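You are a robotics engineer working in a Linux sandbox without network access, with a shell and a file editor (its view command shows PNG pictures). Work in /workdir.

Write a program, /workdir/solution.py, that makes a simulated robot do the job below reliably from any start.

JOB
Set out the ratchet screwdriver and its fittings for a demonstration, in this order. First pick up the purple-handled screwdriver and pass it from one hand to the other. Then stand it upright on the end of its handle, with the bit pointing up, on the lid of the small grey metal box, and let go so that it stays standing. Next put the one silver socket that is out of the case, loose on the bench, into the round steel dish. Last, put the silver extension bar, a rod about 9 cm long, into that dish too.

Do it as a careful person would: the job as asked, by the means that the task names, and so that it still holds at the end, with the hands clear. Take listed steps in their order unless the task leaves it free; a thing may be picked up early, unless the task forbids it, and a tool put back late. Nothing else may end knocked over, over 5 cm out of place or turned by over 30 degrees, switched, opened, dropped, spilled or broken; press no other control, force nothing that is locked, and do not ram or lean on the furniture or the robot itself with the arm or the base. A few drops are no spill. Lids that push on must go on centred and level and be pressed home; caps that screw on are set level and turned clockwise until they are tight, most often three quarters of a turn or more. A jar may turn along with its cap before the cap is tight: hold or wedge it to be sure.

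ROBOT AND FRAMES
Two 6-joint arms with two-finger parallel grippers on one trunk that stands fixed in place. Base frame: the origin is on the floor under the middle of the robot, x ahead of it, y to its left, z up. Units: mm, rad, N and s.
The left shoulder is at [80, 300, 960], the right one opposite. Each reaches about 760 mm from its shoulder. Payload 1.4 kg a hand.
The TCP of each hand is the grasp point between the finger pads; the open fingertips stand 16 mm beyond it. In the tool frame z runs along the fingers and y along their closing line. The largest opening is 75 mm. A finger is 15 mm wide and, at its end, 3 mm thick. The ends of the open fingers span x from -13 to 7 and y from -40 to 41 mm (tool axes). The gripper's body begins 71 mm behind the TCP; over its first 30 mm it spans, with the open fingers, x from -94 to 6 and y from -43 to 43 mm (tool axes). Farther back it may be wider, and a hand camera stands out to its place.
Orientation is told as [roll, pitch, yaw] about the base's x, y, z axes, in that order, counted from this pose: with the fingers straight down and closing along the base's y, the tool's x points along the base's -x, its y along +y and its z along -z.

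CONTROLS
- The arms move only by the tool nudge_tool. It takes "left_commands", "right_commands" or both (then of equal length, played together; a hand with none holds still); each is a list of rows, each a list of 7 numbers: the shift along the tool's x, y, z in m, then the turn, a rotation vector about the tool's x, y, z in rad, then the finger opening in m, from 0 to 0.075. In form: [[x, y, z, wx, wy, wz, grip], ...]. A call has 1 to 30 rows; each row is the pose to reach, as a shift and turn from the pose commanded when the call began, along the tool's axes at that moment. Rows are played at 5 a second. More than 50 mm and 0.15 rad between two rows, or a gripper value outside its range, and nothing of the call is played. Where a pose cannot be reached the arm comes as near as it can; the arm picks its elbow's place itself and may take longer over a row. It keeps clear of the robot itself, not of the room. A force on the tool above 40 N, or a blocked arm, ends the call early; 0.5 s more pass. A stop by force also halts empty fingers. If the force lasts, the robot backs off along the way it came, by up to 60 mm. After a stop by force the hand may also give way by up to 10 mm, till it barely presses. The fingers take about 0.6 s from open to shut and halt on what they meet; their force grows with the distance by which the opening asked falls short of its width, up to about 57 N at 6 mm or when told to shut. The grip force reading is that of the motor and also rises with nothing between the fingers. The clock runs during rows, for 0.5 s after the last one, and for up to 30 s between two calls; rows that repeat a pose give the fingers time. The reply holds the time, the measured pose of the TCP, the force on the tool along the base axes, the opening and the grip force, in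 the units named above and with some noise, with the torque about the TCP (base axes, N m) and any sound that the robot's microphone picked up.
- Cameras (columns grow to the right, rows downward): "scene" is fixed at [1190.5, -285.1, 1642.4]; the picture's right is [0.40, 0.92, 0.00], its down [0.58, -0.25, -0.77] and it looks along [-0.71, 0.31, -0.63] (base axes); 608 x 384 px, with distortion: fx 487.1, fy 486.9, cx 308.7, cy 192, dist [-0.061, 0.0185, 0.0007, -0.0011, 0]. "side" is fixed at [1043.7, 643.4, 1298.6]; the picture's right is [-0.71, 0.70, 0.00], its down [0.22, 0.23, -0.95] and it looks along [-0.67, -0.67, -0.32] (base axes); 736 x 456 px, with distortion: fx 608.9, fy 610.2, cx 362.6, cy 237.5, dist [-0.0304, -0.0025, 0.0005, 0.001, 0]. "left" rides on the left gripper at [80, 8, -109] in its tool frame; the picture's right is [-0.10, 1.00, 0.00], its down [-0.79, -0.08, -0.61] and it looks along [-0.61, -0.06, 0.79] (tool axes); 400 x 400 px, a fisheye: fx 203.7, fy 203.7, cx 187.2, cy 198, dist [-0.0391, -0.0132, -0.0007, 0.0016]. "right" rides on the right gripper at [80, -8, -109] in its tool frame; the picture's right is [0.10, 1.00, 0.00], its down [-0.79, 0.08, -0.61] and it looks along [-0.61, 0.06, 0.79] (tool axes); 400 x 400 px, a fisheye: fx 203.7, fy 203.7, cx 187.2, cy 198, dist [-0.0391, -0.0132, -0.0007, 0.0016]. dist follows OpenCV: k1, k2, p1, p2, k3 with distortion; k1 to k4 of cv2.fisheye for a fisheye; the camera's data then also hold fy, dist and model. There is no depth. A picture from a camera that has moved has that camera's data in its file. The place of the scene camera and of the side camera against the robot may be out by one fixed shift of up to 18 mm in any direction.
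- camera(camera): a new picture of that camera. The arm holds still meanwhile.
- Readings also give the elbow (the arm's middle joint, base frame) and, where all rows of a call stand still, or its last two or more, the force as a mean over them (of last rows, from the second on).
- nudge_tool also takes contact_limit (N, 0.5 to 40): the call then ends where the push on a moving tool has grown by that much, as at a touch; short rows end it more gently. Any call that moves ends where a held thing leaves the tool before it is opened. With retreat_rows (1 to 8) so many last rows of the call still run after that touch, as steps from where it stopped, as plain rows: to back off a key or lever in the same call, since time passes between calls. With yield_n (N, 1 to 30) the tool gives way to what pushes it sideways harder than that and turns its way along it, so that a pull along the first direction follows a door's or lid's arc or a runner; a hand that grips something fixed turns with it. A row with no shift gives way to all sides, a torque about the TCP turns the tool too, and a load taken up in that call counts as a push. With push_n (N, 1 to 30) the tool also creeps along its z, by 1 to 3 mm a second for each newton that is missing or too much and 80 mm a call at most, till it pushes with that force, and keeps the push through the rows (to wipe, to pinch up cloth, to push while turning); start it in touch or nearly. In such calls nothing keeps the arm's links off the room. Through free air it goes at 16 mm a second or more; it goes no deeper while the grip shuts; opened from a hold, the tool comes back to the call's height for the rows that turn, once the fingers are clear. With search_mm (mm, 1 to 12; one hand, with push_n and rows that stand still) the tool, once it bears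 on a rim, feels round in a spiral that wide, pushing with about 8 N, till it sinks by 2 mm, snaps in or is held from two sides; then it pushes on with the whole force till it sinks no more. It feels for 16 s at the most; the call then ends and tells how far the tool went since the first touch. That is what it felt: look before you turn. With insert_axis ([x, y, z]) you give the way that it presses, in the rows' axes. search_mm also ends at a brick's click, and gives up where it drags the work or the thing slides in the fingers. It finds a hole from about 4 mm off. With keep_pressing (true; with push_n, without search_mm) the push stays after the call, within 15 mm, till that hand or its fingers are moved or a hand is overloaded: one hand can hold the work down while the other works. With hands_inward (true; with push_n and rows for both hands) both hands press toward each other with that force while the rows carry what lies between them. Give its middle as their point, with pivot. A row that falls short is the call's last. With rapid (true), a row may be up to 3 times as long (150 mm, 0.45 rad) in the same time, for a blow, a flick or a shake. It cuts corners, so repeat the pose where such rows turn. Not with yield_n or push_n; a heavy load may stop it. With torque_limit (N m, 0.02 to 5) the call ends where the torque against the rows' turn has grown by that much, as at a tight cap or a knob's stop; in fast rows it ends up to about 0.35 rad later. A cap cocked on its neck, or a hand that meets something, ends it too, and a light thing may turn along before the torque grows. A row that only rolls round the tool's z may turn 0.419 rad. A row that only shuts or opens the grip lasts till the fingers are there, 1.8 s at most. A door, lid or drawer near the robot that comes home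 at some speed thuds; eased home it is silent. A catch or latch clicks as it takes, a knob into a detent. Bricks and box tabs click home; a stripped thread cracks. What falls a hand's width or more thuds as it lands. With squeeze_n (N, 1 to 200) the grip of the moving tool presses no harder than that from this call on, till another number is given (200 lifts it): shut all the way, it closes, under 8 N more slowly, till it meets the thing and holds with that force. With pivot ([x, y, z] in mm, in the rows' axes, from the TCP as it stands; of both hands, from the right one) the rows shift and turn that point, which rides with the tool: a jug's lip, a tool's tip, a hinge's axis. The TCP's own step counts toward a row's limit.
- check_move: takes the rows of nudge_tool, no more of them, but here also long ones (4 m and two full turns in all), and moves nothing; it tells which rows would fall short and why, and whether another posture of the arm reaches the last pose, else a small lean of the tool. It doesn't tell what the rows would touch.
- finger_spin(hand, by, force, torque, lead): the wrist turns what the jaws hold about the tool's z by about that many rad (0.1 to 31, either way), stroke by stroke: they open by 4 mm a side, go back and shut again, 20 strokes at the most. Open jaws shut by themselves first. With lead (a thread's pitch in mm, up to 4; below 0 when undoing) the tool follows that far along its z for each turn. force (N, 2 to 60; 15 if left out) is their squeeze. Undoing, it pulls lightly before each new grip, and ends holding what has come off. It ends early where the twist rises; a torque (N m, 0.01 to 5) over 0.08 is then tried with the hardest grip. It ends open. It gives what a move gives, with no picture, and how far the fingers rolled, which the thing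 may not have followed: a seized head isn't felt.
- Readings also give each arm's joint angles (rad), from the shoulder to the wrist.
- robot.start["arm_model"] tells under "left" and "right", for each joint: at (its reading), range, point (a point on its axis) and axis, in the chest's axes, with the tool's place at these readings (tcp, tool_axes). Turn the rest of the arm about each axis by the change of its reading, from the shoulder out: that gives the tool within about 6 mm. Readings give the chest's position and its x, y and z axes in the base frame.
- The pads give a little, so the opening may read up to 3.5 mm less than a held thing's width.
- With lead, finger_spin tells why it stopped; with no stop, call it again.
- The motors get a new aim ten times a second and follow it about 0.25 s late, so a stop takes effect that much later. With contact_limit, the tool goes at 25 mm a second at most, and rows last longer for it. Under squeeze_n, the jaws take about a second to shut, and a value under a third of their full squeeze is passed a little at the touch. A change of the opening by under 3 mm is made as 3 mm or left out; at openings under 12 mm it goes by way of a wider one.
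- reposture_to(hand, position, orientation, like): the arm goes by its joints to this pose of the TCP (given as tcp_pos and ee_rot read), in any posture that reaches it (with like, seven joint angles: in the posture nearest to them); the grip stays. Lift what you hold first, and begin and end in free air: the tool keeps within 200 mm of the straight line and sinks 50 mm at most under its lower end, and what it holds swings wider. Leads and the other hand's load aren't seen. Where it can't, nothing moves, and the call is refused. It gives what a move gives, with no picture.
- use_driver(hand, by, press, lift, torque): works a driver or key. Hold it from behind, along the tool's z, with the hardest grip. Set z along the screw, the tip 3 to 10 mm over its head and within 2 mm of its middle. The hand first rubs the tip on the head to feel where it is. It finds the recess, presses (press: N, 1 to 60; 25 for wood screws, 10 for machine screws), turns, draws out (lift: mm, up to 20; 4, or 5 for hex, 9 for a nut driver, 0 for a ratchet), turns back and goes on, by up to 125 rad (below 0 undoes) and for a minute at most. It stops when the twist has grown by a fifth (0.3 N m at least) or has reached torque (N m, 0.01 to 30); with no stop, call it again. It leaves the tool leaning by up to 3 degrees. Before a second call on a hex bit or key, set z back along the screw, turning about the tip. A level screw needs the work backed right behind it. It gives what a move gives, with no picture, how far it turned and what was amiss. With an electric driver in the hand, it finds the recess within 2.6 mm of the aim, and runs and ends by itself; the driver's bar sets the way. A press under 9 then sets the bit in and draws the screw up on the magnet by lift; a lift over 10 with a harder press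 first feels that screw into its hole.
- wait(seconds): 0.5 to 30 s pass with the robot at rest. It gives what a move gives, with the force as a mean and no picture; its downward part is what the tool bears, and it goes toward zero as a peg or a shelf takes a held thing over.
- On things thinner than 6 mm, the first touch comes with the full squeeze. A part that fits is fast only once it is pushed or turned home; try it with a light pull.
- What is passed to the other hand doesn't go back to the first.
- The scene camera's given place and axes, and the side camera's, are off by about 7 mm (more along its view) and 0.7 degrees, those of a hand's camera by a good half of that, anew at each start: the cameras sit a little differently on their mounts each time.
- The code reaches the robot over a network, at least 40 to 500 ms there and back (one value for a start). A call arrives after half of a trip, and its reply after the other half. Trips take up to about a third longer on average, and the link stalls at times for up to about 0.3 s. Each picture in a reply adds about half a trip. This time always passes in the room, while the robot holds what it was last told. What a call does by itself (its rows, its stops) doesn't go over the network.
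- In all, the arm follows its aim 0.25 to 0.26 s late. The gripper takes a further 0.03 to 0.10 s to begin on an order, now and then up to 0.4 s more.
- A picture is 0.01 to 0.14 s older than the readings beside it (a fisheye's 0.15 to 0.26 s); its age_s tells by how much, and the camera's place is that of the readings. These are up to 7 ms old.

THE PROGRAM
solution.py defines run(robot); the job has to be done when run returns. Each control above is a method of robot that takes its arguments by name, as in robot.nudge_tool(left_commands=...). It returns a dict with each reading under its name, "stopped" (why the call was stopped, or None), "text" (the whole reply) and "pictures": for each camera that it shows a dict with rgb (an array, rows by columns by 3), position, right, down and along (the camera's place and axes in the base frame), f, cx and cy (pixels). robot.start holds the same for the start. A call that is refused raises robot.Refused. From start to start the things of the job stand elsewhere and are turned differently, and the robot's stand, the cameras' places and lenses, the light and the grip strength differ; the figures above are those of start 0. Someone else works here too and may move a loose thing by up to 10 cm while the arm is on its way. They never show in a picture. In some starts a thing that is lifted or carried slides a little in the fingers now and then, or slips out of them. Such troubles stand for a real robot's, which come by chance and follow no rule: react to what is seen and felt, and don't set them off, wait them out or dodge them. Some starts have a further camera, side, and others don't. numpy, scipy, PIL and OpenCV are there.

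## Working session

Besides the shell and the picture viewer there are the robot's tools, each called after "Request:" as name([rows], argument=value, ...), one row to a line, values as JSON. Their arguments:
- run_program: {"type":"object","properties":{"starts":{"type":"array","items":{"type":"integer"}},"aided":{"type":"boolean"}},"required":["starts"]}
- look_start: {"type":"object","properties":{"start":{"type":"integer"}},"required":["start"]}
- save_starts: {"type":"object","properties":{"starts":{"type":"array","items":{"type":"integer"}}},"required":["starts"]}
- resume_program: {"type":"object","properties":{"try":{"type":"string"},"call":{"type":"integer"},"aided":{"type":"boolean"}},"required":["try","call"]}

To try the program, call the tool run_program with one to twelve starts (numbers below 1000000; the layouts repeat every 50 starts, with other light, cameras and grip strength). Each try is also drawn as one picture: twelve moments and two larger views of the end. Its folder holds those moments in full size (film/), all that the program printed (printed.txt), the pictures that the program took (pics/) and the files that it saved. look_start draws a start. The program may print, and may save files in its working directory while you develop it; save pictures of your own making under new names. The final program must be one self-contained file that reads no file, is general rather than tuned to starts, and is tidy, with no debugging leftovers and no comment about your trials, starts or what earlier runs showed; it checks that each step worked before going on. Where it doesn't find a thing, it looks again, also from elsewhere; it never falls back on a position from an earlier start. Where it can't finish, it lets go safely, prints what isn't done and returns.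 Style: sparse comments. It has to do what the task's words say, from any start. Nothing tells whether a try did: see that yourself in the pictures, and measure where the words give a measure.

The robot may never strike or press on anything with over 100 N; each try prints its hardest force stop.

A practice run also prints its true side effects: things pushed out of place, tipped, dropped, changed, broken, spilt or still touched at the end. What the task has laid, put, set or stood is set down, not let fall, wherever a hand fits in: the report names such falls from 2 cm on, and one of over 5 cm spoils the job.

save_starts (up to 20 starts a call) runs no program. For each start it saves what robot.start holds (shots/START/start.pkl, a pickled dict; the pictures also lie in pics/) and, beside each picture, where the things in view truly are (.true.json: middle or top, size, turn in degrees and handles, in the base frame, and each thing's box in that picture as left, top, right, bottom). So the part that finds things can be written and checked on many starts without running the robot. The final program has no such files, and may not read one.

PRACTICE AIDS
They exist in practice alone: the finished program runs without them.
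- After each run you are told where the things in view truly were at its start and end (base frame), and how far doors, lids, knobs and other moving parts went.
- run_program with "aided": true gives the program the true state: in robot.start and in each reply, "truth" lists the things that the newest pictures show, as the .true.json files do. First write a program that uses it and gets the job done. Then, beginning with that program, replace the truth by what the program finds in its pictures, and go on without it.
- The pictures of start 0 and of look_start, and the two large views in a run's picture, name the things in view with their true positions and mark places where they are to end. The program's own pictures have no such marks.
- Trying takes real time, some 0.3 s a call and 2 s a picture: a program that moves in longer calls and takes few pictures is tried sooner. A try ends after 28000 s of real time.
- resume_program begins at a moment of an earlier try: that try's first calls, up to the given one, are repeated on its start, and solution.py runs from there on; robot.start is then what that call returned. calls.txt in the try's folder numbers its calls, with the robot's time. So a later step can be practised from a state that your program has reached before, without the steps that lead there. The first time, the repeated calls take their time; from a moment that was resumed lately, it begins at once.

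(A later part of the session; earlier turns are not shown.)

Request:
run_program(starts=[163,124,165,167,168,169,170,173,174,175,176,177], aided=true)

```text
start 163: the program ran to its end; ended at 298 s after 180 calls; force stops 0; side effects: none; picture: runs/026_start163/film.png
truly, at the start (base frame, mm): ratchet screwdriver middle [452.0, -400.0, 916.0], turned -90.0 degrees; box cover plate middle [480.0, 100.0, 941.0], turned -90.0 degrees; thirteen millimetre socket middle [501.0, -161.0, 912.0], turned 84.0 degrees; steel parts dish middle [733.0, 40.0, 921.0], turned 111.0 degrees; extension bar middle [624.0, -119.0, 906.0], turned -90.0 degrees; front cover screw middle [452.0, 148.0, 941.0], turned -90.0 degrees; die-cast box middle [480.0, 100.0, 920.0], turned -90.0 degrees; ratchet collar middle [513.0, -400.0, 917.0], turned to -0.0 degrees (shut -24.0, open 24.0); magnetic bit holder middle [560.0, -400.0, 919.0], turned to -0.0 degrees (shut 0.0, open 360.0); back cover screw middle [508.0, 52.0, 941.0], turned -90.0 degrees; cross-head bit middle [606.0, -400.0, 920.0], turned -90.0 degrees
truly, at the end (base frame, mm): ratchet screwdriver middle [482.0, 99.0, 997.0], turned -2.0 degrees; box cover plate middle [480.0, 100.0, 941.0], turned -90.0 degrees; thirteen millimetre socket middle [735.0, 83.0, 926.0], turned 94.0 degrees; steel parts dish middle [733.0, 40.0, 921.0], turned 111.0 degrees; extension bar middle [727.0, 38.0, 920.0], turned -128.0 degrees; front cover screw middle [452.0, 148.0, 941.0], turned -90.0 degrees; magnetic bit holder middle [482.0, 99.0, 1105.0], turned to 0.0 degrees (shut 0.0, open 360.0); ratchet collar middle [482.0, 99.0, 1057.0], turned to 0.0 degrees (shut -24.0, open 24.0);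 cross-head bit middle [482.0, 99.0, 1151.0], turned -2.0 degrees; die-cast box middle [480.0, 100.0, 920.0], turned -90.0 degrees; back cover screw middle [508.0, 52.0, 941.0], turned -90.0 degrees
truly, parts that move: ratchet collar turns from -24 (shut) to 24 (open) degrees: -0 at the start, -0 to -0 on the way, 0 at the end; magnetic bit holder turns from 0 (shut) to 360 (open) degrees: -0 at the start, -0 to -0 on the way, 0 at the end; clear bit cover turns from 0 (shut) to 200 (open) degrees: 200 at the start, 200 to 200 on the way, 200 at the end; purple case lid turns from 0 (shut) to 191 (open) degrees: 190.6 at the start, 190.6 to 190.6 on the way, 190.6 at the end; shaft clip slides from 0 (shut) to 2 (open) mm: -0 at the start, -0 to -0 on the way, -0 at the end

calls 181 t 296.6

start 124: the program ran to its end; ended at 261 s after 157 calls; force stops 0; side effects: none; picture: runs/026_start124/film.png
truly, at the start (base frame, mm): ratchet screwdriver middle [452.0, -300.0, 916.0], turned -90.0 degrees; box cover plate middle [480.0, 200.0, 941.0], turned -90.0 degrees; thirteen millimetre socket middle [517.0, 111.0, 912.0], turned 170.0 degrees; steel parts dish middle [720.0, 232.0, 921.0], turned -128.0 degrees; extension bar middle [624.0, -19.0, 906.0], turned -90.0 degrees; die-cast box middle [480.0, 200.0, 920.0], turned -90.0 degrees; ratchet collar middle [513.0, -300.0, 917.0], turned to -0.0 degrees (shut -24.0, open 24.0); magnetic bit holder middle [560.0, -300.0, 919.0], turned to -0.0 degrees (shut 0.0, open 360.0); back cover screw middle [508.0, 152.0, 941.0], turned -90.0 degrees; cross-head bit middle [606.0, -300.0, 920.0], turned -90.0 degrees
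truly, at the end (base frame, mm): ratchet screwdriver middle [481.0, 200.0, 997.0], turned -1.0 degrees; box cover plate middle [480.0, 200.0, 941.0], turned -90.0 degrees; thirteen millimetre socket middle [722.0, 271.0, 926.0], turned 124.0 degrees; steel parts dish middle [720.0, 232.0, 921.0], turned -128.0 degrees; extension bar middle [722.0, 241.0, 920.0], turned -105.0 degrees; magnetic bit holder middle [481.0, 200.0, 1105.0], turned to -0.0 degrees (shut 0.0, open 360.0); ratchet collar middle [481.0, 200.0, 1057.0], turned to -0.0 degrees (shut -24.0, open 24.0); cross-head bit middle [481.0, 200.0, 1151.0], turned -1.0 degrees; die-cast box middle [480.0, 200.0, 920.0], turned -90.0 degrees
truly, parts that move: ratchet collar turns from -24 (shut) to 24 (open) degrees: -0 at the start, -0 to -0 on the way, -0 at the end; magnetic bit holder turns from 0 (shut) to 360 (open) degrees: -0 at the start, -0 to -0 on the way, -0 at the end; clear bit cover turns from 0 (shut) to 200 (open) degrees: 200 at the start, 200 to 200 on the way, 200 at the end; purple case lid turns from 0 (shut) to 191 (open) degrees: 190.6 at the start, 190.6 to 190.6 on the way, 190.6 at the end

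calls 158 t 259.8

start 165: the program ran to its end; ended at 306 s after 153 calls; force stops 0; side effects: none; picture: runs/026_start165/film.png
truly, at the start (base frame, mm): ratchet screwdriver middle [402.0, -300.0, 916.0], turned -90.0 degrees; box cover plate middle [430.0, 200.0, 941.0], turned -90.0 degrees; thirteen millimetre socket middle [487.0, -94.0, 912.0], turned -36.0 degrees; steel parts dish middle [645.0, 115.0, 921.0], turned -162.0 degrees; extension bar middle [574.0, -19.0, 906.0], turned -90.0 degrees; die-cast box middle [430.0, 200.0, 920.0], turned -90.0 degrees; ratchet collar middle [463.0, -300.0, 917.0], turned to -0.0 degrees (shut -24.0, open 24.0); magnetic bit holder middle [510.0, -300.0, 919.0], turned to -0.0 degrees (shut 0.0, open 360.0); cross-head bit middle [556.0, -300.0, 920.0], turned -90.0 degrees
truly, at the end (base frame, mm): ratchet screwdriver middle [431.0, 200.0, 997.0], turned -24.0 degrees; box cover plate middle [430.0, 200.0, 941.0], turned -90.0 degrees; thirteen millimetre socket middle [636.0, 78.0, 926.0], turned 21.0 degrees; steel parts dish middle [645.0, 115.0, 921.0], turned -162.0 degrees; extension bar middle [639.0, 115.0, 920.0], turned -68.0 degrees; magnetic bit holder middle [431.0, 200.0, 1105.0], turned to -0.0 degrees (shut 0.0, open 360.0); ratchet collar middle [431.0, 200.0, 1057.0], turned to -0.0 degrees (shut -24.0, open 24.0); cross-head bit middle [432.0, 200.0, 1151.0], turned -24.0 degrees; die-cast box middle [430.0, 200.0, 920.0], turned -90.0 degrees
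truly, parts that move: ratchet collar turns from -24 (shut) to 24 (open) degrees: -0 at the start, -0 to -0 on the way, -0 at the end; magnetic bit holder turns from 0 (shut) to 360 (open) degrees: -0 at the start, -0 to -0 on the way, -0 at the end; clear bit cover turns from 0 (shut) to 200 (open) degrees: 200 at the start, 200 to 200 on the way, 200 at the end; purple case lid turns from 0 (shut) to 191 (open) degrees: 190.6 at the start, 190.6 to 190.6 on the way, 190.6 at the end

calls 154 t 301.9

start 167: the program ran to its end; ended at 308 s after 189 calls; force stops 0; side effects: none; picture: runs/026_start167/film.png
truly, at the start (base frame, mm): ratchet screwdriver middle [452.0, -400.0, 916.0], turned -90.0 degrees; box cover plate middle [480.0, 100.0, 941.0], turned -90.0 degrees; thirteen millimetre socket middle [505.0, -128.0, 912.0], turned -168.0 degrees; steel parts dish middle [637.0, 134.0, 921.0], turned -156.0 degrees; extension bar middle [624.0, -119.0, 906.0], turned -90.0 degrees; front cover screw middle [452.0, 148.0, 941.0], turned -90.0 degrees; ratchet collar middle [513.0, -400.0, 917.0], turned to -0.0 degrees (shut -24.0, open 24.0); die-cast box middle [480.0, 100.0, 920.0], turned -90.0 degrees; magnetic bit holder middle [560.0, -400.0, 919.0], turned to -0.0 degrees (shut 0.0, open 360.0); back cover screw middle [508.0, 52.0, 941.0], turned -90.0 degrees; cross-head bit middle [606.0, -400.0, 920.0], turned -90.0 degrees
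truly, at the end (base frame, mm): ratchet screwdriver middle [481.0, 99.0, 997.0], turned -13.0 degrees; box cover plate middle [480.0, 100.0, 941.0], turned -90.0 degrees; thirteen millimetre socket middle [657.0, 170.0, 926.0], turned -135.0 degrees; steel parts dish middle [637.0, 134.0, 921.0], turned -156.0 degrees; extension bar middle [646.0, 129.0, 920.0], turned -108.0 degrees; magnetic bit holder middle [481.0, 99.0, 1105.0], turned to -0.0 degrees (shut 0.0, open 360.0); ratchet collar middle [481.0, 99.0, 1057.0], turned to -0.0 degrees (shut -24.0, open 24.0); cross-head bit middle [481.0, 99.0, 1151.0], turned -13.0 degrees; die-cast box middle [480.0, 100.0, 920.0], turned -90.0 degrees
truly, parts that move: ratchet collar turns from -24 (shut) to 24 (open) degrees: -0 at the start, -0 to -0 on the way, -0 at the end; magnetic bit holder turns from 0 (shut) to 360 (open) degrees: -0 at the start, -0 to -0 on the way, -0 at the end; clear bit cover turns from 0 (shut) to 200 (open) degrees: 200 at the start, 200 to 200 on the way, 200 at the end; purple case lid turns from 0 (shut) to 191 (open) degrees: 190.6 at the start, 190.6 to 190.6 on the way, 190.6 at the end

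calls 190 t 306.9

start 168: the program ran to its end; ended at 363 s after 178 calls; force stops 0; side effects: none; picture: runs/026_start168/film.png
truly, at the start (base frame, mm): ratchet screwdriver middle [452.0, -500.0, 916.0], turned -90.0 degrees; box cover plate middle [480.0, 0.0, 941.0], turned -90.0 degrees; thirteen millimetre socket middle [382.0, -147.0, 912.0], turned -32.0 degrees; steel parts dish middle [728.0, 63.0, 921.0], turned 57.0 degrees; extension bar middle [624.0, -219.0, 906.0], turned -90.0 degrees; ratchet collar middle [513.0, -500.0, 917.0], turned to -0.0 degrees (shut -24.0, open 24.0); magnetic bit holder middle [560.0, -500.0, 919.0], turned to -0.0 degrees (shut 0.0, open 360.0); front cover screw middle [452.0, 48.0, 941.0], turned -90.0 degrees; cross-head bit middle [606.0, -500.0, 920.0], turned -90.0 degrees; die-cast box middle [480.0, 0.0, 920.0], turned -90.0 degrees; back cover screw middle [508.0, -48.0, 941.0], turned -90.0 degrees
truly, at the end (base frame, mm): ratchet screwdriver middle [480.0, -2.0, 997.0], turned -1.0 degrees; box cover plate middle [480.0, 0.0, 941.0], turned -90.0 degrees; thirteen millimetre socket middle [720.0, 102.0, 926.0], turned -1.0 degrees; steel parts dish middle [728.0, 63.0, 921.0], turned 57.0 degrees; extension bar middle [716.0, 59.0, 920.0], turned -105.0 degrees; magnetic bit holder middle [480.0, -2.0, 1105.0], turned to -0.0 degrees (shut 0.0, open 360.0); ratchet collar middle [480.0, -2.0, 1057.0], turned to -0.0 degrees (shut -24.0, open 24.0); cross-head bit middle [480.0, -2.0, 1151.0], turned -1.0 degrees; back cover screw middle [508.0, -48.0, 941.0], turned -90.0 degrees; die-cast box middle [480.0, 0.0, 920.0], turned -90.0 degrees
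truly, parts that move: ratchet collar turns from -24 (shut) to 24 (open) degrees: -0 at the start, -0 to -0 on the way, -0 at the end; magnetic bit holder turns from 0 (shut) to 360 (open) degrees: -0 at the start, -0 to -0 on the way, -0 at the end; clear bit cover turns from 0 (shut) to 200 (open) degrees: 200 at the start, 200 to 200 on the way, 200 at the end; purple case lid turns from 0 (shut) to 191 (open) degrees: 190.6 at the start, 190.6 to 190.6 on the way, 190.6 at the end

calls 179 t 358.0

start 169: the program ran to its end; ended at 1714 s after 767 calls; force stops 0; side effects: driver on the floor; bit ph2 on the floor; picture: runs/026_start169/film.png
truly, at the start (base frame, mm): ratchet screwdriver middle [452.0, -300.0, 916.0], turned -90.0 degrees; box cover plate middle [480.0, 200.0, 941.0], turned -90.0 degrees; thirteen millimetre socket middle [512.0, -94.0, 912.0], turned 49.0 degrees; steel parts dish middle [736.0, 181.0, 921.0], turned -28.0 degrees; extension bar middle [624.0, -19.0, 906.0], turned -90.0 degrees; die-cast box middle [480.0, 200.0, 920.0], turned -90.0 degrees; ratchet collar middle [513.0, -300.0, 917.0], turned to -0.0 degrees (shut -24.0, open 24.0); back cover screw middle [508.0, 152.0, 941.0], turned -90.0 degrees; magnetic bit holder middle [560.0, -300.0, 919.0], turned to -0.0 degrees (shut 0.0, open 360.0); cross-head bit middle [606.0, -300.0, 920.0], turned -90.0 degrees
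truly, at the end (base frame, mm): box cover plate middle [480.0, 200.0, 941.0], turned -90.0 degrees; thirteen millimetre socket middle [725.0, 210.0, 926.0], turned 60.0 degrees; steel parts dish middle [736.0, 181.0, 921.0], turned -29.0 degrees; extension bar middle [745.0, 174.0, 920.0], turned -88.0 degrees; die-cast box middle [480.0, 200.0, 920.0], turned -90.0 degrees
truly, parts that move: ratchet collar turns from -24 (shut) to 24 (open) degrees: -0 at the start, -0 to -0 on the way, -0 at the end; magnetic bit holder turns from 0 (shut) to 360 (open) degrees: -0 at the start, -0 to -0 on the way, 0 at the end; clear bit cover turns from 0 (shut) to 200 (open) degrees: 200 at the start, 200 to 200 on the way, 200 at the end; purple case lid turns from 0 (shut) to 191 (open) degrees: 190.6 at the start, 190.6 to 190.6 on the way, 190.6 at the end; shaft clip slides from 0 (shut) to 2 (open) mm: -0 at the start, -0 to -0 on the way, -0 at the end
Trouble: the bar is seen to lie elsewhere.
Trouble: the driver is not to be found.
Trouble: the driver is not to be found.
Trouble: the driver is not to be found.
Trouble: the driver is not to be found.
Trouble: the driver is not to be found.
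Trouble: the driver is not to be found.
Trouble: the driver is not to be found.
Trouble: the driver is not to be found.
Trouble: the driver is not to be found.
Trouble: the driver is not to be found.
Trouble: the driver is not to be found.
Trouble: the driver is not to be found.
Not done: leaving the screwdriver standing with the hands clear.
calls 768 t 1710.6

start 170: the program ran to its end; ended at 424 s after 255 calls; force stops 0; side effects: none; picture: runs/026_start170/film.png
truly, at the start (base frame, mm): ratchet screwdriver middle [452.0, -400.0, 916.0], turned -90.0 degrees; box cover plate middle [480.0, 100.0, 941.0], turned -90.0 degrees; thirteen millimetre socket middle [475.0, -90.0, 912.0], turned 44.0 degrees; steel parts dish middle [674.0, 174.0, 921.0], turned -130.0 degrees; extension bar middle [624.0, -119.0, 906.0], turned -90.0 degrees; front cover screw middle [452.0, 148.0, 941.0], turned -90.0 degrees; ratchet collar middle [513.0, -400.0, 917.0], turned to -0.0 degrees (shut -24.0, open 24.0); die-cast box middle [480.0, 100.0, 920.0], turned -90.0 degrees; magnetic bit holder middle [560.0, -400.0, 919.0], turned to -0.0 degrees (shut 0.0, open 360.0); back cover screw middle [508.0, 52.0, 941.0], turned -90.0 degrees; cross-head bit middle [606.0, -400.0, 920.0], turned -90.0 degrees
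truly, at the end (base frame, mm): ratchet screwdriver middle [480.0, 98.0, 997.0], turned -4.0 degrees; box cover plate middle [480.0, 100.0, 941.0], turned -90.0 degrees; thirteen millimetre socket middle [657.0, 139.0, 926.0], turned 56.0 degrees; steel parts dish middle [674.0, 174.0, 921.0], turned -130.0 degrees; extension bar middle [680.0, 171.0, 920.0], turned -139.0 degrees; magnetic bit holder middle [480.0, 98.0, 1105.0], turned to 0.0 degrees (shut 0.0, open 360.0); ratchet collar middle [480.0, 98.0, 1057.0], turned to 0.0 degrees (shut -24.0, open 24.0); cross-head bit middle [480.0, 98.0, 1151.0], turned -4.0 degrees; die-cast box middle [480.0, 100.0, 920.0], turned -90.0 degrees
truly, parts that move: ratchet collar turns from -24 (shut) to 24 (open) degrees: -0 at the start, -0 to -0 on the way, 0 at the end; magnetic bit holder turns from 0 (shut) to 360 (open) degrees: -0 at the start, -0 to -0 on the way, 0 at the end; clear bit cover turns from 0 (shut) to 200 (open) degrees: 200 at the start, 200 to 200 on the way, 200 at the end; purple case lid turns from 0 (shut) to 191 (open) degrees: 190.6 at the start, 190.6 to 190.6 on the way, 190.6 at the end
Trouble: the bar has left the left hand.
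Trouble: neither hand can get at the bar.
Trouble: neither hand can get at the bar.
Trouble: neither hand can get at the bar.
Trouble: neither hand can get at the bar.
Trouble: neither hand can get at the bar.
calls 256 t 421.6

start 173: the program ran to its end; ended at 292 s after 158 calls; force stops 0; side effects: none; picture: runs/026_start173/film.png
truly, at the start (base frame, mm): ratchet screwdriver middle [452.0, -400.0, 916.0], turned -90.0 degrees; box cover plate middle [480.0, 100.0, 941.0], turned -90.0 degrees; thirteen millimetre socket middle [389.0, -132.0, 912.0], turned 130.0 degrees; steel parts dish middle [687.0, 52.0, 921.0], turned -172.0 degrees; extension bar middle [624.0, -119.0, 906.0], turned -90.0 degrees; front cover screw middle [452.0, 148.0, 941.0], turned -90.0 degrees; die-cast box middle [480.0, 100.0, 920.0], turned -90.0 degrees; ratchet collar middle [513.0, -400.0, 917.0], turned to -0.0 degrees (shut -24.0, open 24.0); magnetic bit holder middle [560.0, -400.0, 919.0], turned to -0.0 degrees (shut 0.0, open 360.0); back cover screw middle [508.0, 52.0, 941.0], turned -90.0 degrees; cross-head bit middle [606.0, -400.0, 920.0], turned -90.0 degrees
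truly, at the end (base frame, mm): ratchet screwdriver middle [482.0, 98.0, 997.0], turned -1.0 degrees; box cover plate middle [480.0, 100.0, 941.0], turned -90.0 degrees; thirteen millimetre socket middle [708.0, 84.0, 926.0], turned 144.0 degrees; steel parts dish middle [687.0, 52.0, 921.0], turned -172.0 degrees; extension bar middle [694.0, 42.0, 920.0], turned -68.0 degrees; front cover screw middle [452.0, 148.0, 941.0], turned -90.0 degrees; magnetic bit holder middle [482.0, 98.0, 1105.0], turned to -0.0 degrees (shut 0.0, open 360.0); ratchet collar middle [482.0, 98.0, 1057.0], turned to 0.1 degrees (shut -24.0, open 24.0); cross-head bit middle [482.0, 98.0, 1151.0], turned -1.0 degrees; die-cast box middle [480.0, 100.0, 920.0], turned -90.0 degrees; back cover screw middle [508.0, 52.0, 941.0], turned -90.0 degrees
truly, parts that move: ratchet collar turns from -24 (shut) to 24 (open) degrees: -0 at the start, -0 to 0.1 on the way, 0.1 at the end; magnetic bit holder turns from 0 (shut) to 360 (open) degrees: -0 at the start, -0 to -0 on the way, -0 at the end; clear bit cover turns from 0 (shut) to 200 (open) degrees: 200 at the start, 200 to 200 on the way, 200 at the end; purple case lid turns from 0 (shut) to 191 (open) degrees: 190.6 at the start, 190.6 to 190.6 on the way, 190.6 at the end

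calls 159 t 287.8

start 174: the program ran to its end; ended at 307 s after 180 calls; force stops 0; side effects: none; picture: runs/026_start174/film.png
truly, at the start (base frame, mm): ratchet screwdriver middle [452.0, -300.0, 916.0], turned -90.0 degrees; box cover plate middle [480.0, 200.0, 941.0], turned -90.0 degrees; thirteen millimetre socket middle [517.0, 111.0, 912.0], turned 170.0 degrees; steel parts dish middle [720.0, 232.0, 921.0], turned -128.0 degrees; extension bar middle [624.0, -19.0, 906.0], turned -90.0 degrees; front cover screw middle [452.0, 248.0, 941.0], turned -90.0 degrees; die-cast box middle [480.0, 200.0, 920.0], turned -90.0 degrees; ratchet collar middle [513.0, -300.0, 917.0], turned to -0.0 degrees (shut -24.0, open 24.0); magnetic bit holder middle [560.0, -300.0, 919.0], turned to -0.0 degrees (shut 0.0, open 360.0); back cover screw middle [508.0, 152.0, 941.0], turned -90.0 degrees; cross-head bit middle [606.0, -300.0, 920.0], turned -90.0 degrees
truly, at the end (base frame, mm): ratchet screwdriver middle [482.0, 200.0, 997.0], turned -95.0 degrees; box cover plate middle [480.0, 200.0, 941.0], turned -90.0 degrees; thirteen millimetre socket middle [720.0, 269.0, 926.0], turned 129.0 degrees; steel parts dish middle [720.0, 232.0, 921.0], turned -128.0 degrees; extension bar middle [716.0, 239.0, 920.0], turned 74.0 degrees; magnetic bit holder middle [482.0, 200.0, 1105.0], turned to 0.0 degrees (shut 0.0, open 360.0); ratchet collar middle [482.0, 200.0, 1057.0], turned to 0.0 degrees (shut -24.0, open 24.0); front cover screw middle [452.0, 248.0, 941.0], turned -90.0 degrees; cross-head bit middle [482.0, 200.0, 1151.0], turned -95.0 degrees; die-cast box middle [480.0, 200.0, 920.0], turned -90.0 degrees;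 back cover screw middle [508.0, 152.0, 941.0], turned -90.0 degrees
truly, parts that move: ratchet collar turns from -24 (shut) to 24 (open) degrees: -0 at the start, -0 to 0.1 on the way, 0 at the end; magnetic bit holder turns from 0 (shut) to 360 (open) degrees: -0 at the start, -0 to -0 on the way, 0 at the end; clear bit cover turns from 0 (shut) to 200 (open) degrees: 200 at the start, 200 to 200 on the way, 200 at the end; purple case lid turns from 0 (shut) to 191 (open) degrees: 190.6 at the start, 190.6 to 190.6 on the way, 190.6 at the end
Trouble: the driver has left the right hand.
calls 181 t 305.4

start 175: the program ran to its end; ended at 260 s after 154 calls; force stops 0; side effects: none; picture: runs/026_start175/film.png
truly, at the start (base frame, mm): ratchet screwdriver middle [452.0, -500.0, 916.0], turned -90.0 degrees; box cover plate middle [480.0, 0.0, 941.0], turned -90.0 degrees; thirteen millimetre socket middle [368.0, -223.0, 912.0], turned -69.0 degrees; steel parts dish middle [762.0, -18.0, 921.0], turned 89.0 degrees; extension bar middle [624.0, -219.0, 906.0], turned -90.0 degrees; ratchet collar middle [513.0, -500.0, 917.0], turned to -0.0 degrees (shut -24.0, open 24.0); magnetic bit holder middle [560.0, -500.0, 919.0], turned to -0.0 degrees (shut 0.0, open 360.0); front cover screw middle [452.0, 48.0, 941.0], turned -90.0 degrees; cross-head bit middle [606.0, -500.0, 920.0], turned -90.0 degrees; die-cast box middle [480.0, 0.0, 920.0], turned -90.0 degrees; back cover screw middle [508.0, -48.0, 941.0], turned -90.0 degrees
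truly, at the end (base frame, mm): ratchet screwdriver middle [481.0, -3.0, 997.0], turned -1.0 degrees; box cover plate middle [480.0, 0.0, 941.0], turned -90.0 degrees; thirteen millimetre socket middle [736.0, -54.0, 926.0], turned -52.0 degrees; steel parts dish middle [762.0, -18.0, 921.0], turned 89.0 degrees; extension bar middle [758.0, -20.0, 920.0], turned -125.0 degrees; front cover screw middle [452.0, 48.0, 941.0], turned -90.0 degrees; magnetic bit holder middle [481.0, -3.0, 1105.0], turned to 0.0 degrees (shut 0.0, open 360.0); ratchet collar middle [481.0, -3.0, 1057.0], turned to -0.0 degrees (shut -24.0, open 24.0); cross-head bit middle [481.0, -3.0, 1151.0], turned -1.0 degrees; back cover screw middle [508.0, -48.0, 941.0], turned -90.0 degrees; die-cast box middle [480.0, 0.0, 920.0], turned -90.0 degrees
truly, parts that move: ratchet collar turns from -24 (shut) to 24 (open) degrees: -0 at the start, -0 to -0 on the way, -0 at the end; magnetic bit holder turns from 0 (shut) to 360 (open) degrees: -0 at the start, -0 to -0 on the way, 0 at the end; clear bit cover turns from 0 (shut) to 200 (open) degrees: 200 at the start, 200 to 200 on the way, 200 at the end; purple case lid turns from 0 (shut) to 191 (open) degrees: 190.6 at the start, 190.6 to 190.6 on the way, 190.6 at the end

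calls 155 t 256.8

start 176: the program ran to its end; ended at 288 s after 151 calls; force stops 0; side effects: none; picture: runs/026_start176/film.png
truly, at the start (base frame, mm): ratchet screwdriver middle [452.0, -300.0, 916.0], turned -90.0 degrees; box cover plate middle [480.0, 200.0, 941.0], turned -90.0 degrees; thirteen millimetre socket middle [601.0, 92.0, 912.0], turned 100.0 degrees; steel parts dish middle [783.0, 165.0, 921.0], turned -178.0 degrees; extension bar middle [624.0, -19.0, 906.0], turned -90.0 degrees; front cover screw middle [452.0, 248.0, 941.0], turned -90.0 degrees; die-cast box middle [480.0, 200.0, 920.0], turned -90.0 degrees; ratchet collar middle [513.0, -300.0, 917.0], turned to -0.0 degrees (shut -24.0, open 24.0); magnetic bit holder middle [560.0, -300.0, 919.0], turned to -0.0 degrees (shut 0.0, open 360.0); back cover screw middle [508.0, 152.0, 941.0], turned -90.0 degrees; cross-head bit middle [606.0, -300.0, 920.0], turned -90.0 degrees
truly, at the end (base frame, mm): ratchet screwdriver middle [471.0, 172.0, 997.0], turned -11.0 degrees; box cover plate middle [480.0, 200.0, 941.0], turned -90.0 degrees; thirteen millimetre socket middle [759.0, 198.0, 926.0], turned 58.0 degrees; steel parts dish middle [783.0, 165.0, 921.0], turned -178.0 degrees; extension bar middle [770.0, 178.0, 920.0], turned -59.0 degrees; magnetic bit holder middle [471.0, 172.0, 1105.0], turned to -0.0 degrees (shut 0.0, open 360.0); front cover screw middle [452.0, 248.0, 941.0], turned -90.0 degrees; ratchet collar middle [471.0, 172.0, 1057.0], turned to -0.0 degrees (shut -24.0, open 24.0); cross-head bit middle [471.0, 172.0, 1151.0], turned -11.0 degrees; die-cast box middle [480.0, 200.0, 920.0], turned -90.0 degrees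; back cover screw middle [508.0, 152.0, 941.0], turned -90.0 degrees
truly, parts that move: ratchet collar turns from -24 (shut) to 24 (open) degrees: -0 at the start, -0 to -0 on the way, -0 at the end; magnetic bit holder turns from 0 (shut) to 360 (open) degrees: -0 at the start, -0 to -0 on the way, -0 at the end; clear bit cover turns from 0 (shut) to 200 (open) degrees: 200 at the start, 200 to 200 on the way, 200 at the end; purple case lid turns from 0 (shut) to 191 (open) degrees: 190.6 at the start, 190.6 to 190.6 on the way, 190.6 at the end

calls 152 t 285.0

start 177: the program ran to its end; ended at 244 s after 153 calls; force stops 0; side effects: none; picture: runs/026_start177/film.png
truly, at the start (base frame, mm): ratchet screwdriver middle [452.0, -400.0, 916.0], turned -90.0 degrees; box cover plate middle [480.0, 100.0, 941.0], turned -90.0 degrees; thirteen millimetre socket middle [402.0, -126.0, 912.0], turned -118.0 degrees; steel parts dish middle [636.0, 88.0, 921.0], turned -150.0 degrees; extension bar middle [624.0, -119.0, 906.0], turned -90.0 degrees; front cover screw middle [452.0, 148.0, 941.0], turned -90.0 degrees; die-cast box middle [480.0, 100.0, 920.0], turned -90.0 degrees; ratchet collar middle [513.0, -400.0, 917.0], turned to -0.0 degrees (shut -24.0, open 24.0); magnetic bit holder middle [560.0, -400.0, 919.0], turned to -0.0 degrees (shut 0.0, open 360.0); back cover screw middle [508.0, 52.0, 941.0], turned -90.0 degrees; cross-head bit middle [606.0, -400.0, 920.0], turned -90.0 degrees
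truly, at the end (base frame, mm): ratchet screwdriver middle [479.0, 98.0, 997.0], turned -19.0 degrees; box cover plate middle [480.0, 100.0, 941.0], turned -90.0 degrees; thirteen millimetre socket middle [641.0, 127.0, 926.0], turned -87.0 degrees; steel parts dish middle [636.0, 88.0, 921.0], turned -149.0 degrees; extension bar middle [641.0, 90.0, 920.0], turned -58.0 degrees; magnetic bit holder middle [479.0, 98.0, 1105.0], turned to 0.0 degrees (shut 0.0, open 360.0); ratchet collar middle [479.0, 98.0, 1057.0], turned to 0.0 degrees (shut -24.0, open 24.0); cross-head bit middle [479.0, 98.0, 1151.0], turned -19.0 degrees; die-cast box middle [480.0, 100.0, 920.0], turned -90.0 degrees
truly, parts that move: ratchet collar turns from -24 (shut) to 24 (open) degrees: -0 at the start, -0 to -0 on the way, 0 at the end; magnetic bit holder turns from 0 (shut) to 360 (open) degrees: -0 at the start, -0 to -0 on the way, 0 at the end; clear bit cover turns from 0 (shut) to 200 (open) degrees: 200 at the start, 200 to 200 on the way, 200 at the end; purple case lid turns from 0 (shut) to 191 (open) degrees: 190.6 at the start, 190.6 to 190.6 on the way, 190.6 at the end

calls 154 t 242.4
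```

```bash
cd /workdir; n=$(grep -n "stow socket" runs/026_start169/trace.txt | head -1 | cut -d: -f1); sed -n "$((n-12)),$((n+120))p" runs/026_start169/trace.txt | sed -e 's/| box [^|]*//' -e 's/| dish [^|]*//' -e 's/lag \[[^]]*\]//' | cut -c1-200
```

```text
   o 59 right | driver 0.48 [-1.   0.7  1.5] tilt[ 0.1 -0.5] true[-0.4 -0. ] z946.5 | bar 0.00 [-1.1 -0.7 -0.3] | socket 0.00 [ 0.1  0.1 -0.2] 0.2s
  . slide left x1 to [ 481.  200. 1027.] err [-0.1  0.4 -0.4] [ 0.2 -0.1 -0.1]  w 32.7 F [-0. -1.  0.]
  . slide left x1 to [ 481.  200. 1023.] err [0.5 0.2 3. ] [ 0.2 -0.7 -0.1]  w 32.7 F [ 0. -0.  2.]
  . slide left x2 to [ 483.  200. 1026.] err [0.3 0.6 0. ] [-0.3 -0.1  0.3]  w 32.7 F [ 1.  0. -2.]
  o 64 right | driver 0.44 [-0.6  1.6  1.2] tilt[-0.2  0.3] true[-0.7  0.7] z943.5 | bar 0.00 [-1.1 -0.7 -0.3] | socket 0.00 [ 0.1  0.1 -0.2] 0.2s
  [64 t120] release left driver
   . clasp left 75 -> 75.1
  . slide left x1 to [ 441.  226. 1065.] err [ 3.3 -1.2  6.8] [-0.2 -1.  -0.1]  w 75.1 F [ 3. -1.  0.]
  o 67 left | driver 0.00 [ 0.2  0.8 -3. ] tilt[-0.  0.] true[-24.5  15.9] z946.0 1.2s
  o 68 right | driver 0.00 [ 0.1  1.2 -3.1] tilt[-0.  0.] true[-24.6  16.4] z946.1 1.0s
  o 69 scene | driver 0.66 [-3.7  2.7  1.3] tilt[-4.8  3.6] true[-24.6  16. ] z946.1 0.3s
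  o 70 side | driver 0.00 [-3.6  3.   1.2] tilt[-4.8  3.6] true[-24.6  16.4] z946.1 1.1s
[70 t124] stow socket
 [70 t124] stowed socket
 [70 t124] dish_pictures
   TEXT None ['heard: thud, thud, thud, thud']
  . travel left x1 to [ 330.  330. 1090.] err [-3.2 -2.8  0.2] [-0.7 -0.1 -0. ]  w 75.1 F [-2. -1. -3.]
   TEXT None ['heard: thud, thud']
  . travel right x1 to [ 330. -330. 1090.] err [1.9 0.1 4.3] [-0.3 -1.1 -0.3]  w 75.1 F [2. 0. 1.]
  o 73 scene 
  o 74 side 
 [74 t141] find socket
  o 75 scene | socket 0.66 [ 1.  -0.6 -0.3] 0.2s
  o 76 side | socket 0.65 [ 1.  -0.7 -0.3] 0.2s
 * plan_stow 5.5 left True
 [76 t141] pick left socket dish
  . clasp left 40 -> 40.0
  * plan_grasp [ 0.   -0.73  0.75  1.  ] 0.0
  . travel left x1 to [496. -80. 984.] err [1.1 4.2 0.3] [ 0.5 -0.1 -0.1]  w 40.0 F [-1.  1. -0.]
  o 79 left | driver 0.00 @[478. 203. 947.] tilt[-4.8  3.6] | bar 0.70 [ 0.1 -1.4 -0.3] | socket 0.64 [ 0.9 -0.8 -0.3] 0.2s
  . slide left x1 to [500. -83. 966.] err [ 1.2 -1.   3.4] [-0.2 -0.3 -0. ]  w 40.0 F [-4.  2. -0.]
  . lower left x1 to [503. -86. 949.] err [-0.5  0.9 -1.8] [0.2 0.1 0.1]  w 40.0 F [-6.  6. -1.]
  o 82 left | driver 0.00 @[478. 203. 947.] tilt[-4.8  3.7] | bar 0.81 [ 0.2 -1.2 -0.3] | socket 0.69 [ 0.8 -0.8 -0.3] 0.2s
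  . lower left x1 to [506. -89. 934.] err [-1.   0.7  0.8] [0.5 0.5 0.1]  w 40.0 F [-4.  3. -0.]
  o 84 left | driver 0.00 @[478. 203. 947.] tilt[-4.8  3.7] | bar 0.75 [ 0.1 -1.2 -0.3] | socket 0.62 [ 0.8 -0.7 -0.3] 0.2s
  . lower left x2 to [508. -91. 924.] err [ 0.4 -0.5 -2.1] [-0.3 -0.3  0.1]  w 40.0 F [ 1. -1.  1.]
  [86 t162] seize left socket dish
   . clasp left 0 -> 16.7
  . slide left x2 to [496. -80. 982.] err [-0.7  0.6  1.7] [ 0.1 -0.  -0.1]  w 16.7 F [ 0. -0. -3.]
  o 90 left | driver 0.00 @[478. 203. 947.] tilt[-4.8  3.7] | bar 0.82 [ 0.1 -1.2 -0.3] | socket 0.83 [-0.   1.2  1.6] 0.1s
 [90 t168] deliver left socket
  [90 t168] recall dish
   o 91 scene 
   o 92 side 
  * plan_release [-0.53  1.03 -0.22 -6.27 26.28  9.77] 14.5
  . travel left x2 to [713. 219. 995.] err [ 1.1  2.5 23.9] [ 0.2 -2.8  0.5]  w 16.7 F [1. 0. 2.]
  o 95 scene | driver 0.00 @[478. 203. 947.] tilt[-4.8  3.7] | bar 0.57 [ 0.1 -1.3 -0.3] | socket 0.00 [-1.3  0.4 -0.4] 0.2s
  o 96 side | driver 0.00 @[478. 203. 947.] tilt[-4.8  3.7] | bar 0.63 [-0.  -1.3 -0.3] | socket 0.00 [-1.4  0.4 -0.4] 0.2s
  o 97 right | driver 0.00 @[478. 203. 947.] tilt[-4.8  3.7] | bar 0.84 [-0.  -1.3 -0.3] | socket 0.00 [-1.4  0.4 -0.4] 0.1s
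  o 98 left | driver 0.00 @[478. 203. 947.] tilt[-4.8  3.6] | bar 0.64 [ 0.2 -1.2 -0.3] | socket 0.00 [-1.6  0.6 -0.1] 0.1s
  * plan_release [ -0.62   0.98  -0.01 -25.67  34.99  10.85] 14.5
  . travel left x1 to [700. 225. 976.] err [-1.5 -0.3 -9. ] [-0.6  1.7  0.1]  w 16.7 F [4. 1. 2.]
  . slide left x4 to [704. 222. 964.] err [ 0.4 -0.3  0.6] [ 0.1 -0.2  0.1]  w 16.7 F [ 4.  0. -1.]
  o 104 left | driver 0.00 @[478. 203. 947.] tilt[-4.8  3.6] | bar 0.72 [ 0.1 -1.2 -0.3] | socket 0.44 [-4.5  3.5 -2.8] 0.1s
  . lower left x2 to [711. 217. 949.] err [1.  0.7 1.2] [-0.  -0.5 -0. ]  w 16.7 F [-10.   1.  -1.]
  [106 t196] release left socket
   . clasp left 31 -> 30.8
  . slide left x1 to [ 696.  231. 1011.] err [ 0.9 -4.7 -2.7] [0.1 0.3 0.1]  w 30.8 F [-4. -1. -1.]
 [108 t201] stowed socket
  [108 t201] dish_pictures
   . travel left x1 to [ 330.  330. 1090.] err [ 0.3 -2.2 -2. ] [-0.6 -0.8 -0.3]  w 30.8 F [3. 0. 4.]
   o 110 scene 
   o 111 side 
  * novelty 0.184
[111 t206] stow bar
 [111 t206] stowed bar
 [111 t206] dish_pictures
  o 112 scene 
  o 113 side 
 [113 t206] find bar
  o 114 scene | bar 0.56 [ 0.1 -1.3 -0.3] 0.3s
  o 115 side | bar 0.63 [ 0.  -1.2 -0.3] 0.5s
 * plan_stow 20.2 left True
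 [115 t206] pick left bar dish
  . clasp left 36 -> 35.9
  * plan_grasp [29.12  0.    0.84  0.35] 0.8
  . travel left x1 to [570. -20. 979.] err [-2.1  4.1  1.5] [ 0.6  0.3 -0. ]  w 35.9 F [-5.  5. -2.]
  o 118 left | driver 0.00 @[478. 203. 947.] tilt[-4.8  3.6] | bar 0.75 [ 0.2 -1.2 -0.3] | socket 0.00 [-11.8   8.4  -1. ] 0.3s
  . slide left x1 to [575. -20. 961.] err [ 1.6 -1.7 -3.6] [0.3 0.  0.1]  w 35.9 F [ 2. -2.  1.]
  . lower left x1 to [580. -20. 944.] err [-0.9 -1.4 -4.6] [0.4 0.2 0.3]  w 35.9 F [ 5. -6.  2.]
  o 121 left | driver 0.00 @[478. 203. 947.] tilt[-4.8  3.6] | bar 0.62 [ 5.5  3.3 -0.3] | socket 0.00 [-11.8   8.4  -1. ] 0.8s
Trouble: the bar is seen to lie elsewhere.
[121 t222] regroup
 [121 t222] clear
  . clasp left 36 -> 35.9
  . slide left x1 to [529. -22. 988.] err [ 3.1 -0.9 -2.4] [-0.5 -0.  -0.5]  w 35.9 F [-1.  2. -1.]
  . travel left x1 to [ 330.  330. 1090.] err [-5.4 -2.   2.8] [-0.1  0.   0.4]  w 35.9 F [1. 0. 1.]
[124 t235] stow bar
 [124 t235] stowed bar
 [124 t235] find bar
 * plan_stow 20.9 left True
 [124 t235] pick left bar dish
  . clasp left 36 -> 35.9
  * plan_grasp [28.96  0.    0.8   0.55] 0.3
  . travel left x1 to [479.   5. 979.] err [-1.2  3.2  0.6] [ 0.5  0.5 -0.3]  w 35.9 F [-4.  3. -2.]
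  o 127 left | driver 0.00 @[478. 203. 947.] tilt[-4.8  3.6] | bar 0.72 [ 4.4  1.2 -0.3] | socket 0.00 [-11.8   8.4  -1. ] 0.3s
  . slide left x1 to [482.   2. 961.] err [ 2.6 -1.9  6.1] [-0.8 -0.8  0. ]  w 35.9 F [-0.  1.  3.]
  . lower left x1 to [487.   1. 944.] err [-1.  -0.9 -0.5] [-0.2 -0.2  0.1]  w 35.9 F [ 1. -1.  1.]
  o 130 left | driver 0.00 @[478. 203. 947.] tilt[-4.8  3.6] | bar 0.72 [ 4.2  0.7 -0.3] | socket 0.00 [-11.8   8.4  -1. ] 0.4s
  . lower left x1 to [491.   0. 929.] err [-1.8  0.1 -2.4] [0.4 0.4 0.4]  w 35.9 F [-2.  2.  1.]
  o 132 left | driver 0.00 @[478. 203. 947.] tilt[-4.8  3.6] | bar 0.76 [ 3.8  0.5 -0.3] | socket 0.00 [-11.8   8.4  -1. ] 0.3s
  . lower left x1 to [493.  -0. 919.] err [ 0.6 -0.6  0.6] [-0.1 -0.3 -0.1]  w 35.9 F [ 0. -2.  2.]
  [133 t254] seize left bar dish
   . clasp left 0 -> 10.5
  . slide left x2 to [477.   1. 979.] err [-0.2  0.9  0.5] [ 0.2  0.1 -0.1]  w 10.3 F [ 0. -0. -1.]
  o 137 left | driver 0.00 @[478. 203. 947.] tilt[-4.8  3.6] | bar 0.00 [ 2.5 -0.7  0.5] | socket 0.00 [-11.8   8.4  -1. ] 0.1s
 [137 t259] deliver left bar
  [137 t259] recall dish
   o 138 scene 
   o 139 side 
  * plan_release [-0.55  0.91 -1.2  -3.26 -0.57  4.63] 19.3
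  . travel left x2 to [687. 192. 999.] err [ 1.9  2.1 14.7] [ 0.9 -1.5  1.1]  w 10.3 F [9. 0. 2.]
  o 142 scene | driver 0.00 @[478. 203. 947.] tilt[-4.8  3.6] | bar 0.00 [ 2.5 -1.6  0.3] | socket 0.00 [-11.8   8.4  -1. ] 0.2s
  o 143 side | driver 0.00 @[478. 203. 947.] tilt[-4.8  3.6] | bar 0.55 [-0.2  1.1  2.7] | socket 0.00 [-11.8   8.4  -1. ] 0.2s
  o 144 right | driver 0.00 @[478. 203. 947.] tilt[-4.8  3.6] | bar 0.00 [-0.2  1.1  2.7] | socket 0.00 [-11.8   8.4  -1. ] 0.3s
  o 145 left | driver 0.00 @[478. 203. 947.] tilt[-4.8  3.6] | bar 0.00 [-1.1  0.3  1.5] | socket 0.00 [-11.8   8.4  -1. ] 0.1s
  * plan_release [-0.59  1.   -0.83  8.4  -5.79 17.79] 23.4
  . travel left x1 to [705. 188. 975.] err [-2.6 -1.5 -2.8] [-0.7  0.8 -0.3]  w 10.3 F [ 2. -1.  1.]
  . slide left x1 to [709. 185. 963.] err [-0.1  0.2  3.8] [-0.  -0.5 -0. ]  w 10.3 F [-9.  1. -1.]
  o 148 left | driver 0.00 @[478. 203. 947.] tilt[-4.8  3.6] | bar 0.00 [-0.6  0.7  1.4] | socket 0.00 [-11.8   8.4  -1. ] 0.1s
  . lower left x2 to [714. 182. 945.] err [-0.7 -0.1 -4.4] [0.3 0.2 0. ]  w 10.3 F [-9.  1. -2.]
  [150 t284] release left bar
   . clasp left 24 -> 24.3
  . slide left x1 to [ 697.  193. 1004.] err [  3.5  -3.2 -12.4] [-0.1  0.7  0.2]  w 24.3 F [-2. -0. -1.]
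 [152 t289] stowed bar
  [152 t289] dish_pictures
   . travel left x1 to [ 330.  330. 1090.] err [-2.9  1.3  2.8] [ 0.2 -0.2 -0.2]  w 24.3 F [-0.  0. -3.]
   o 154 scene 
   o 155 side 
  * novelty 0.138
[155 t296] finish
 [155 t296] clear
 o 156 left | driver 0.00 @[478. 203. 947.] tilt[-4.8  3.6] 0.6s
```

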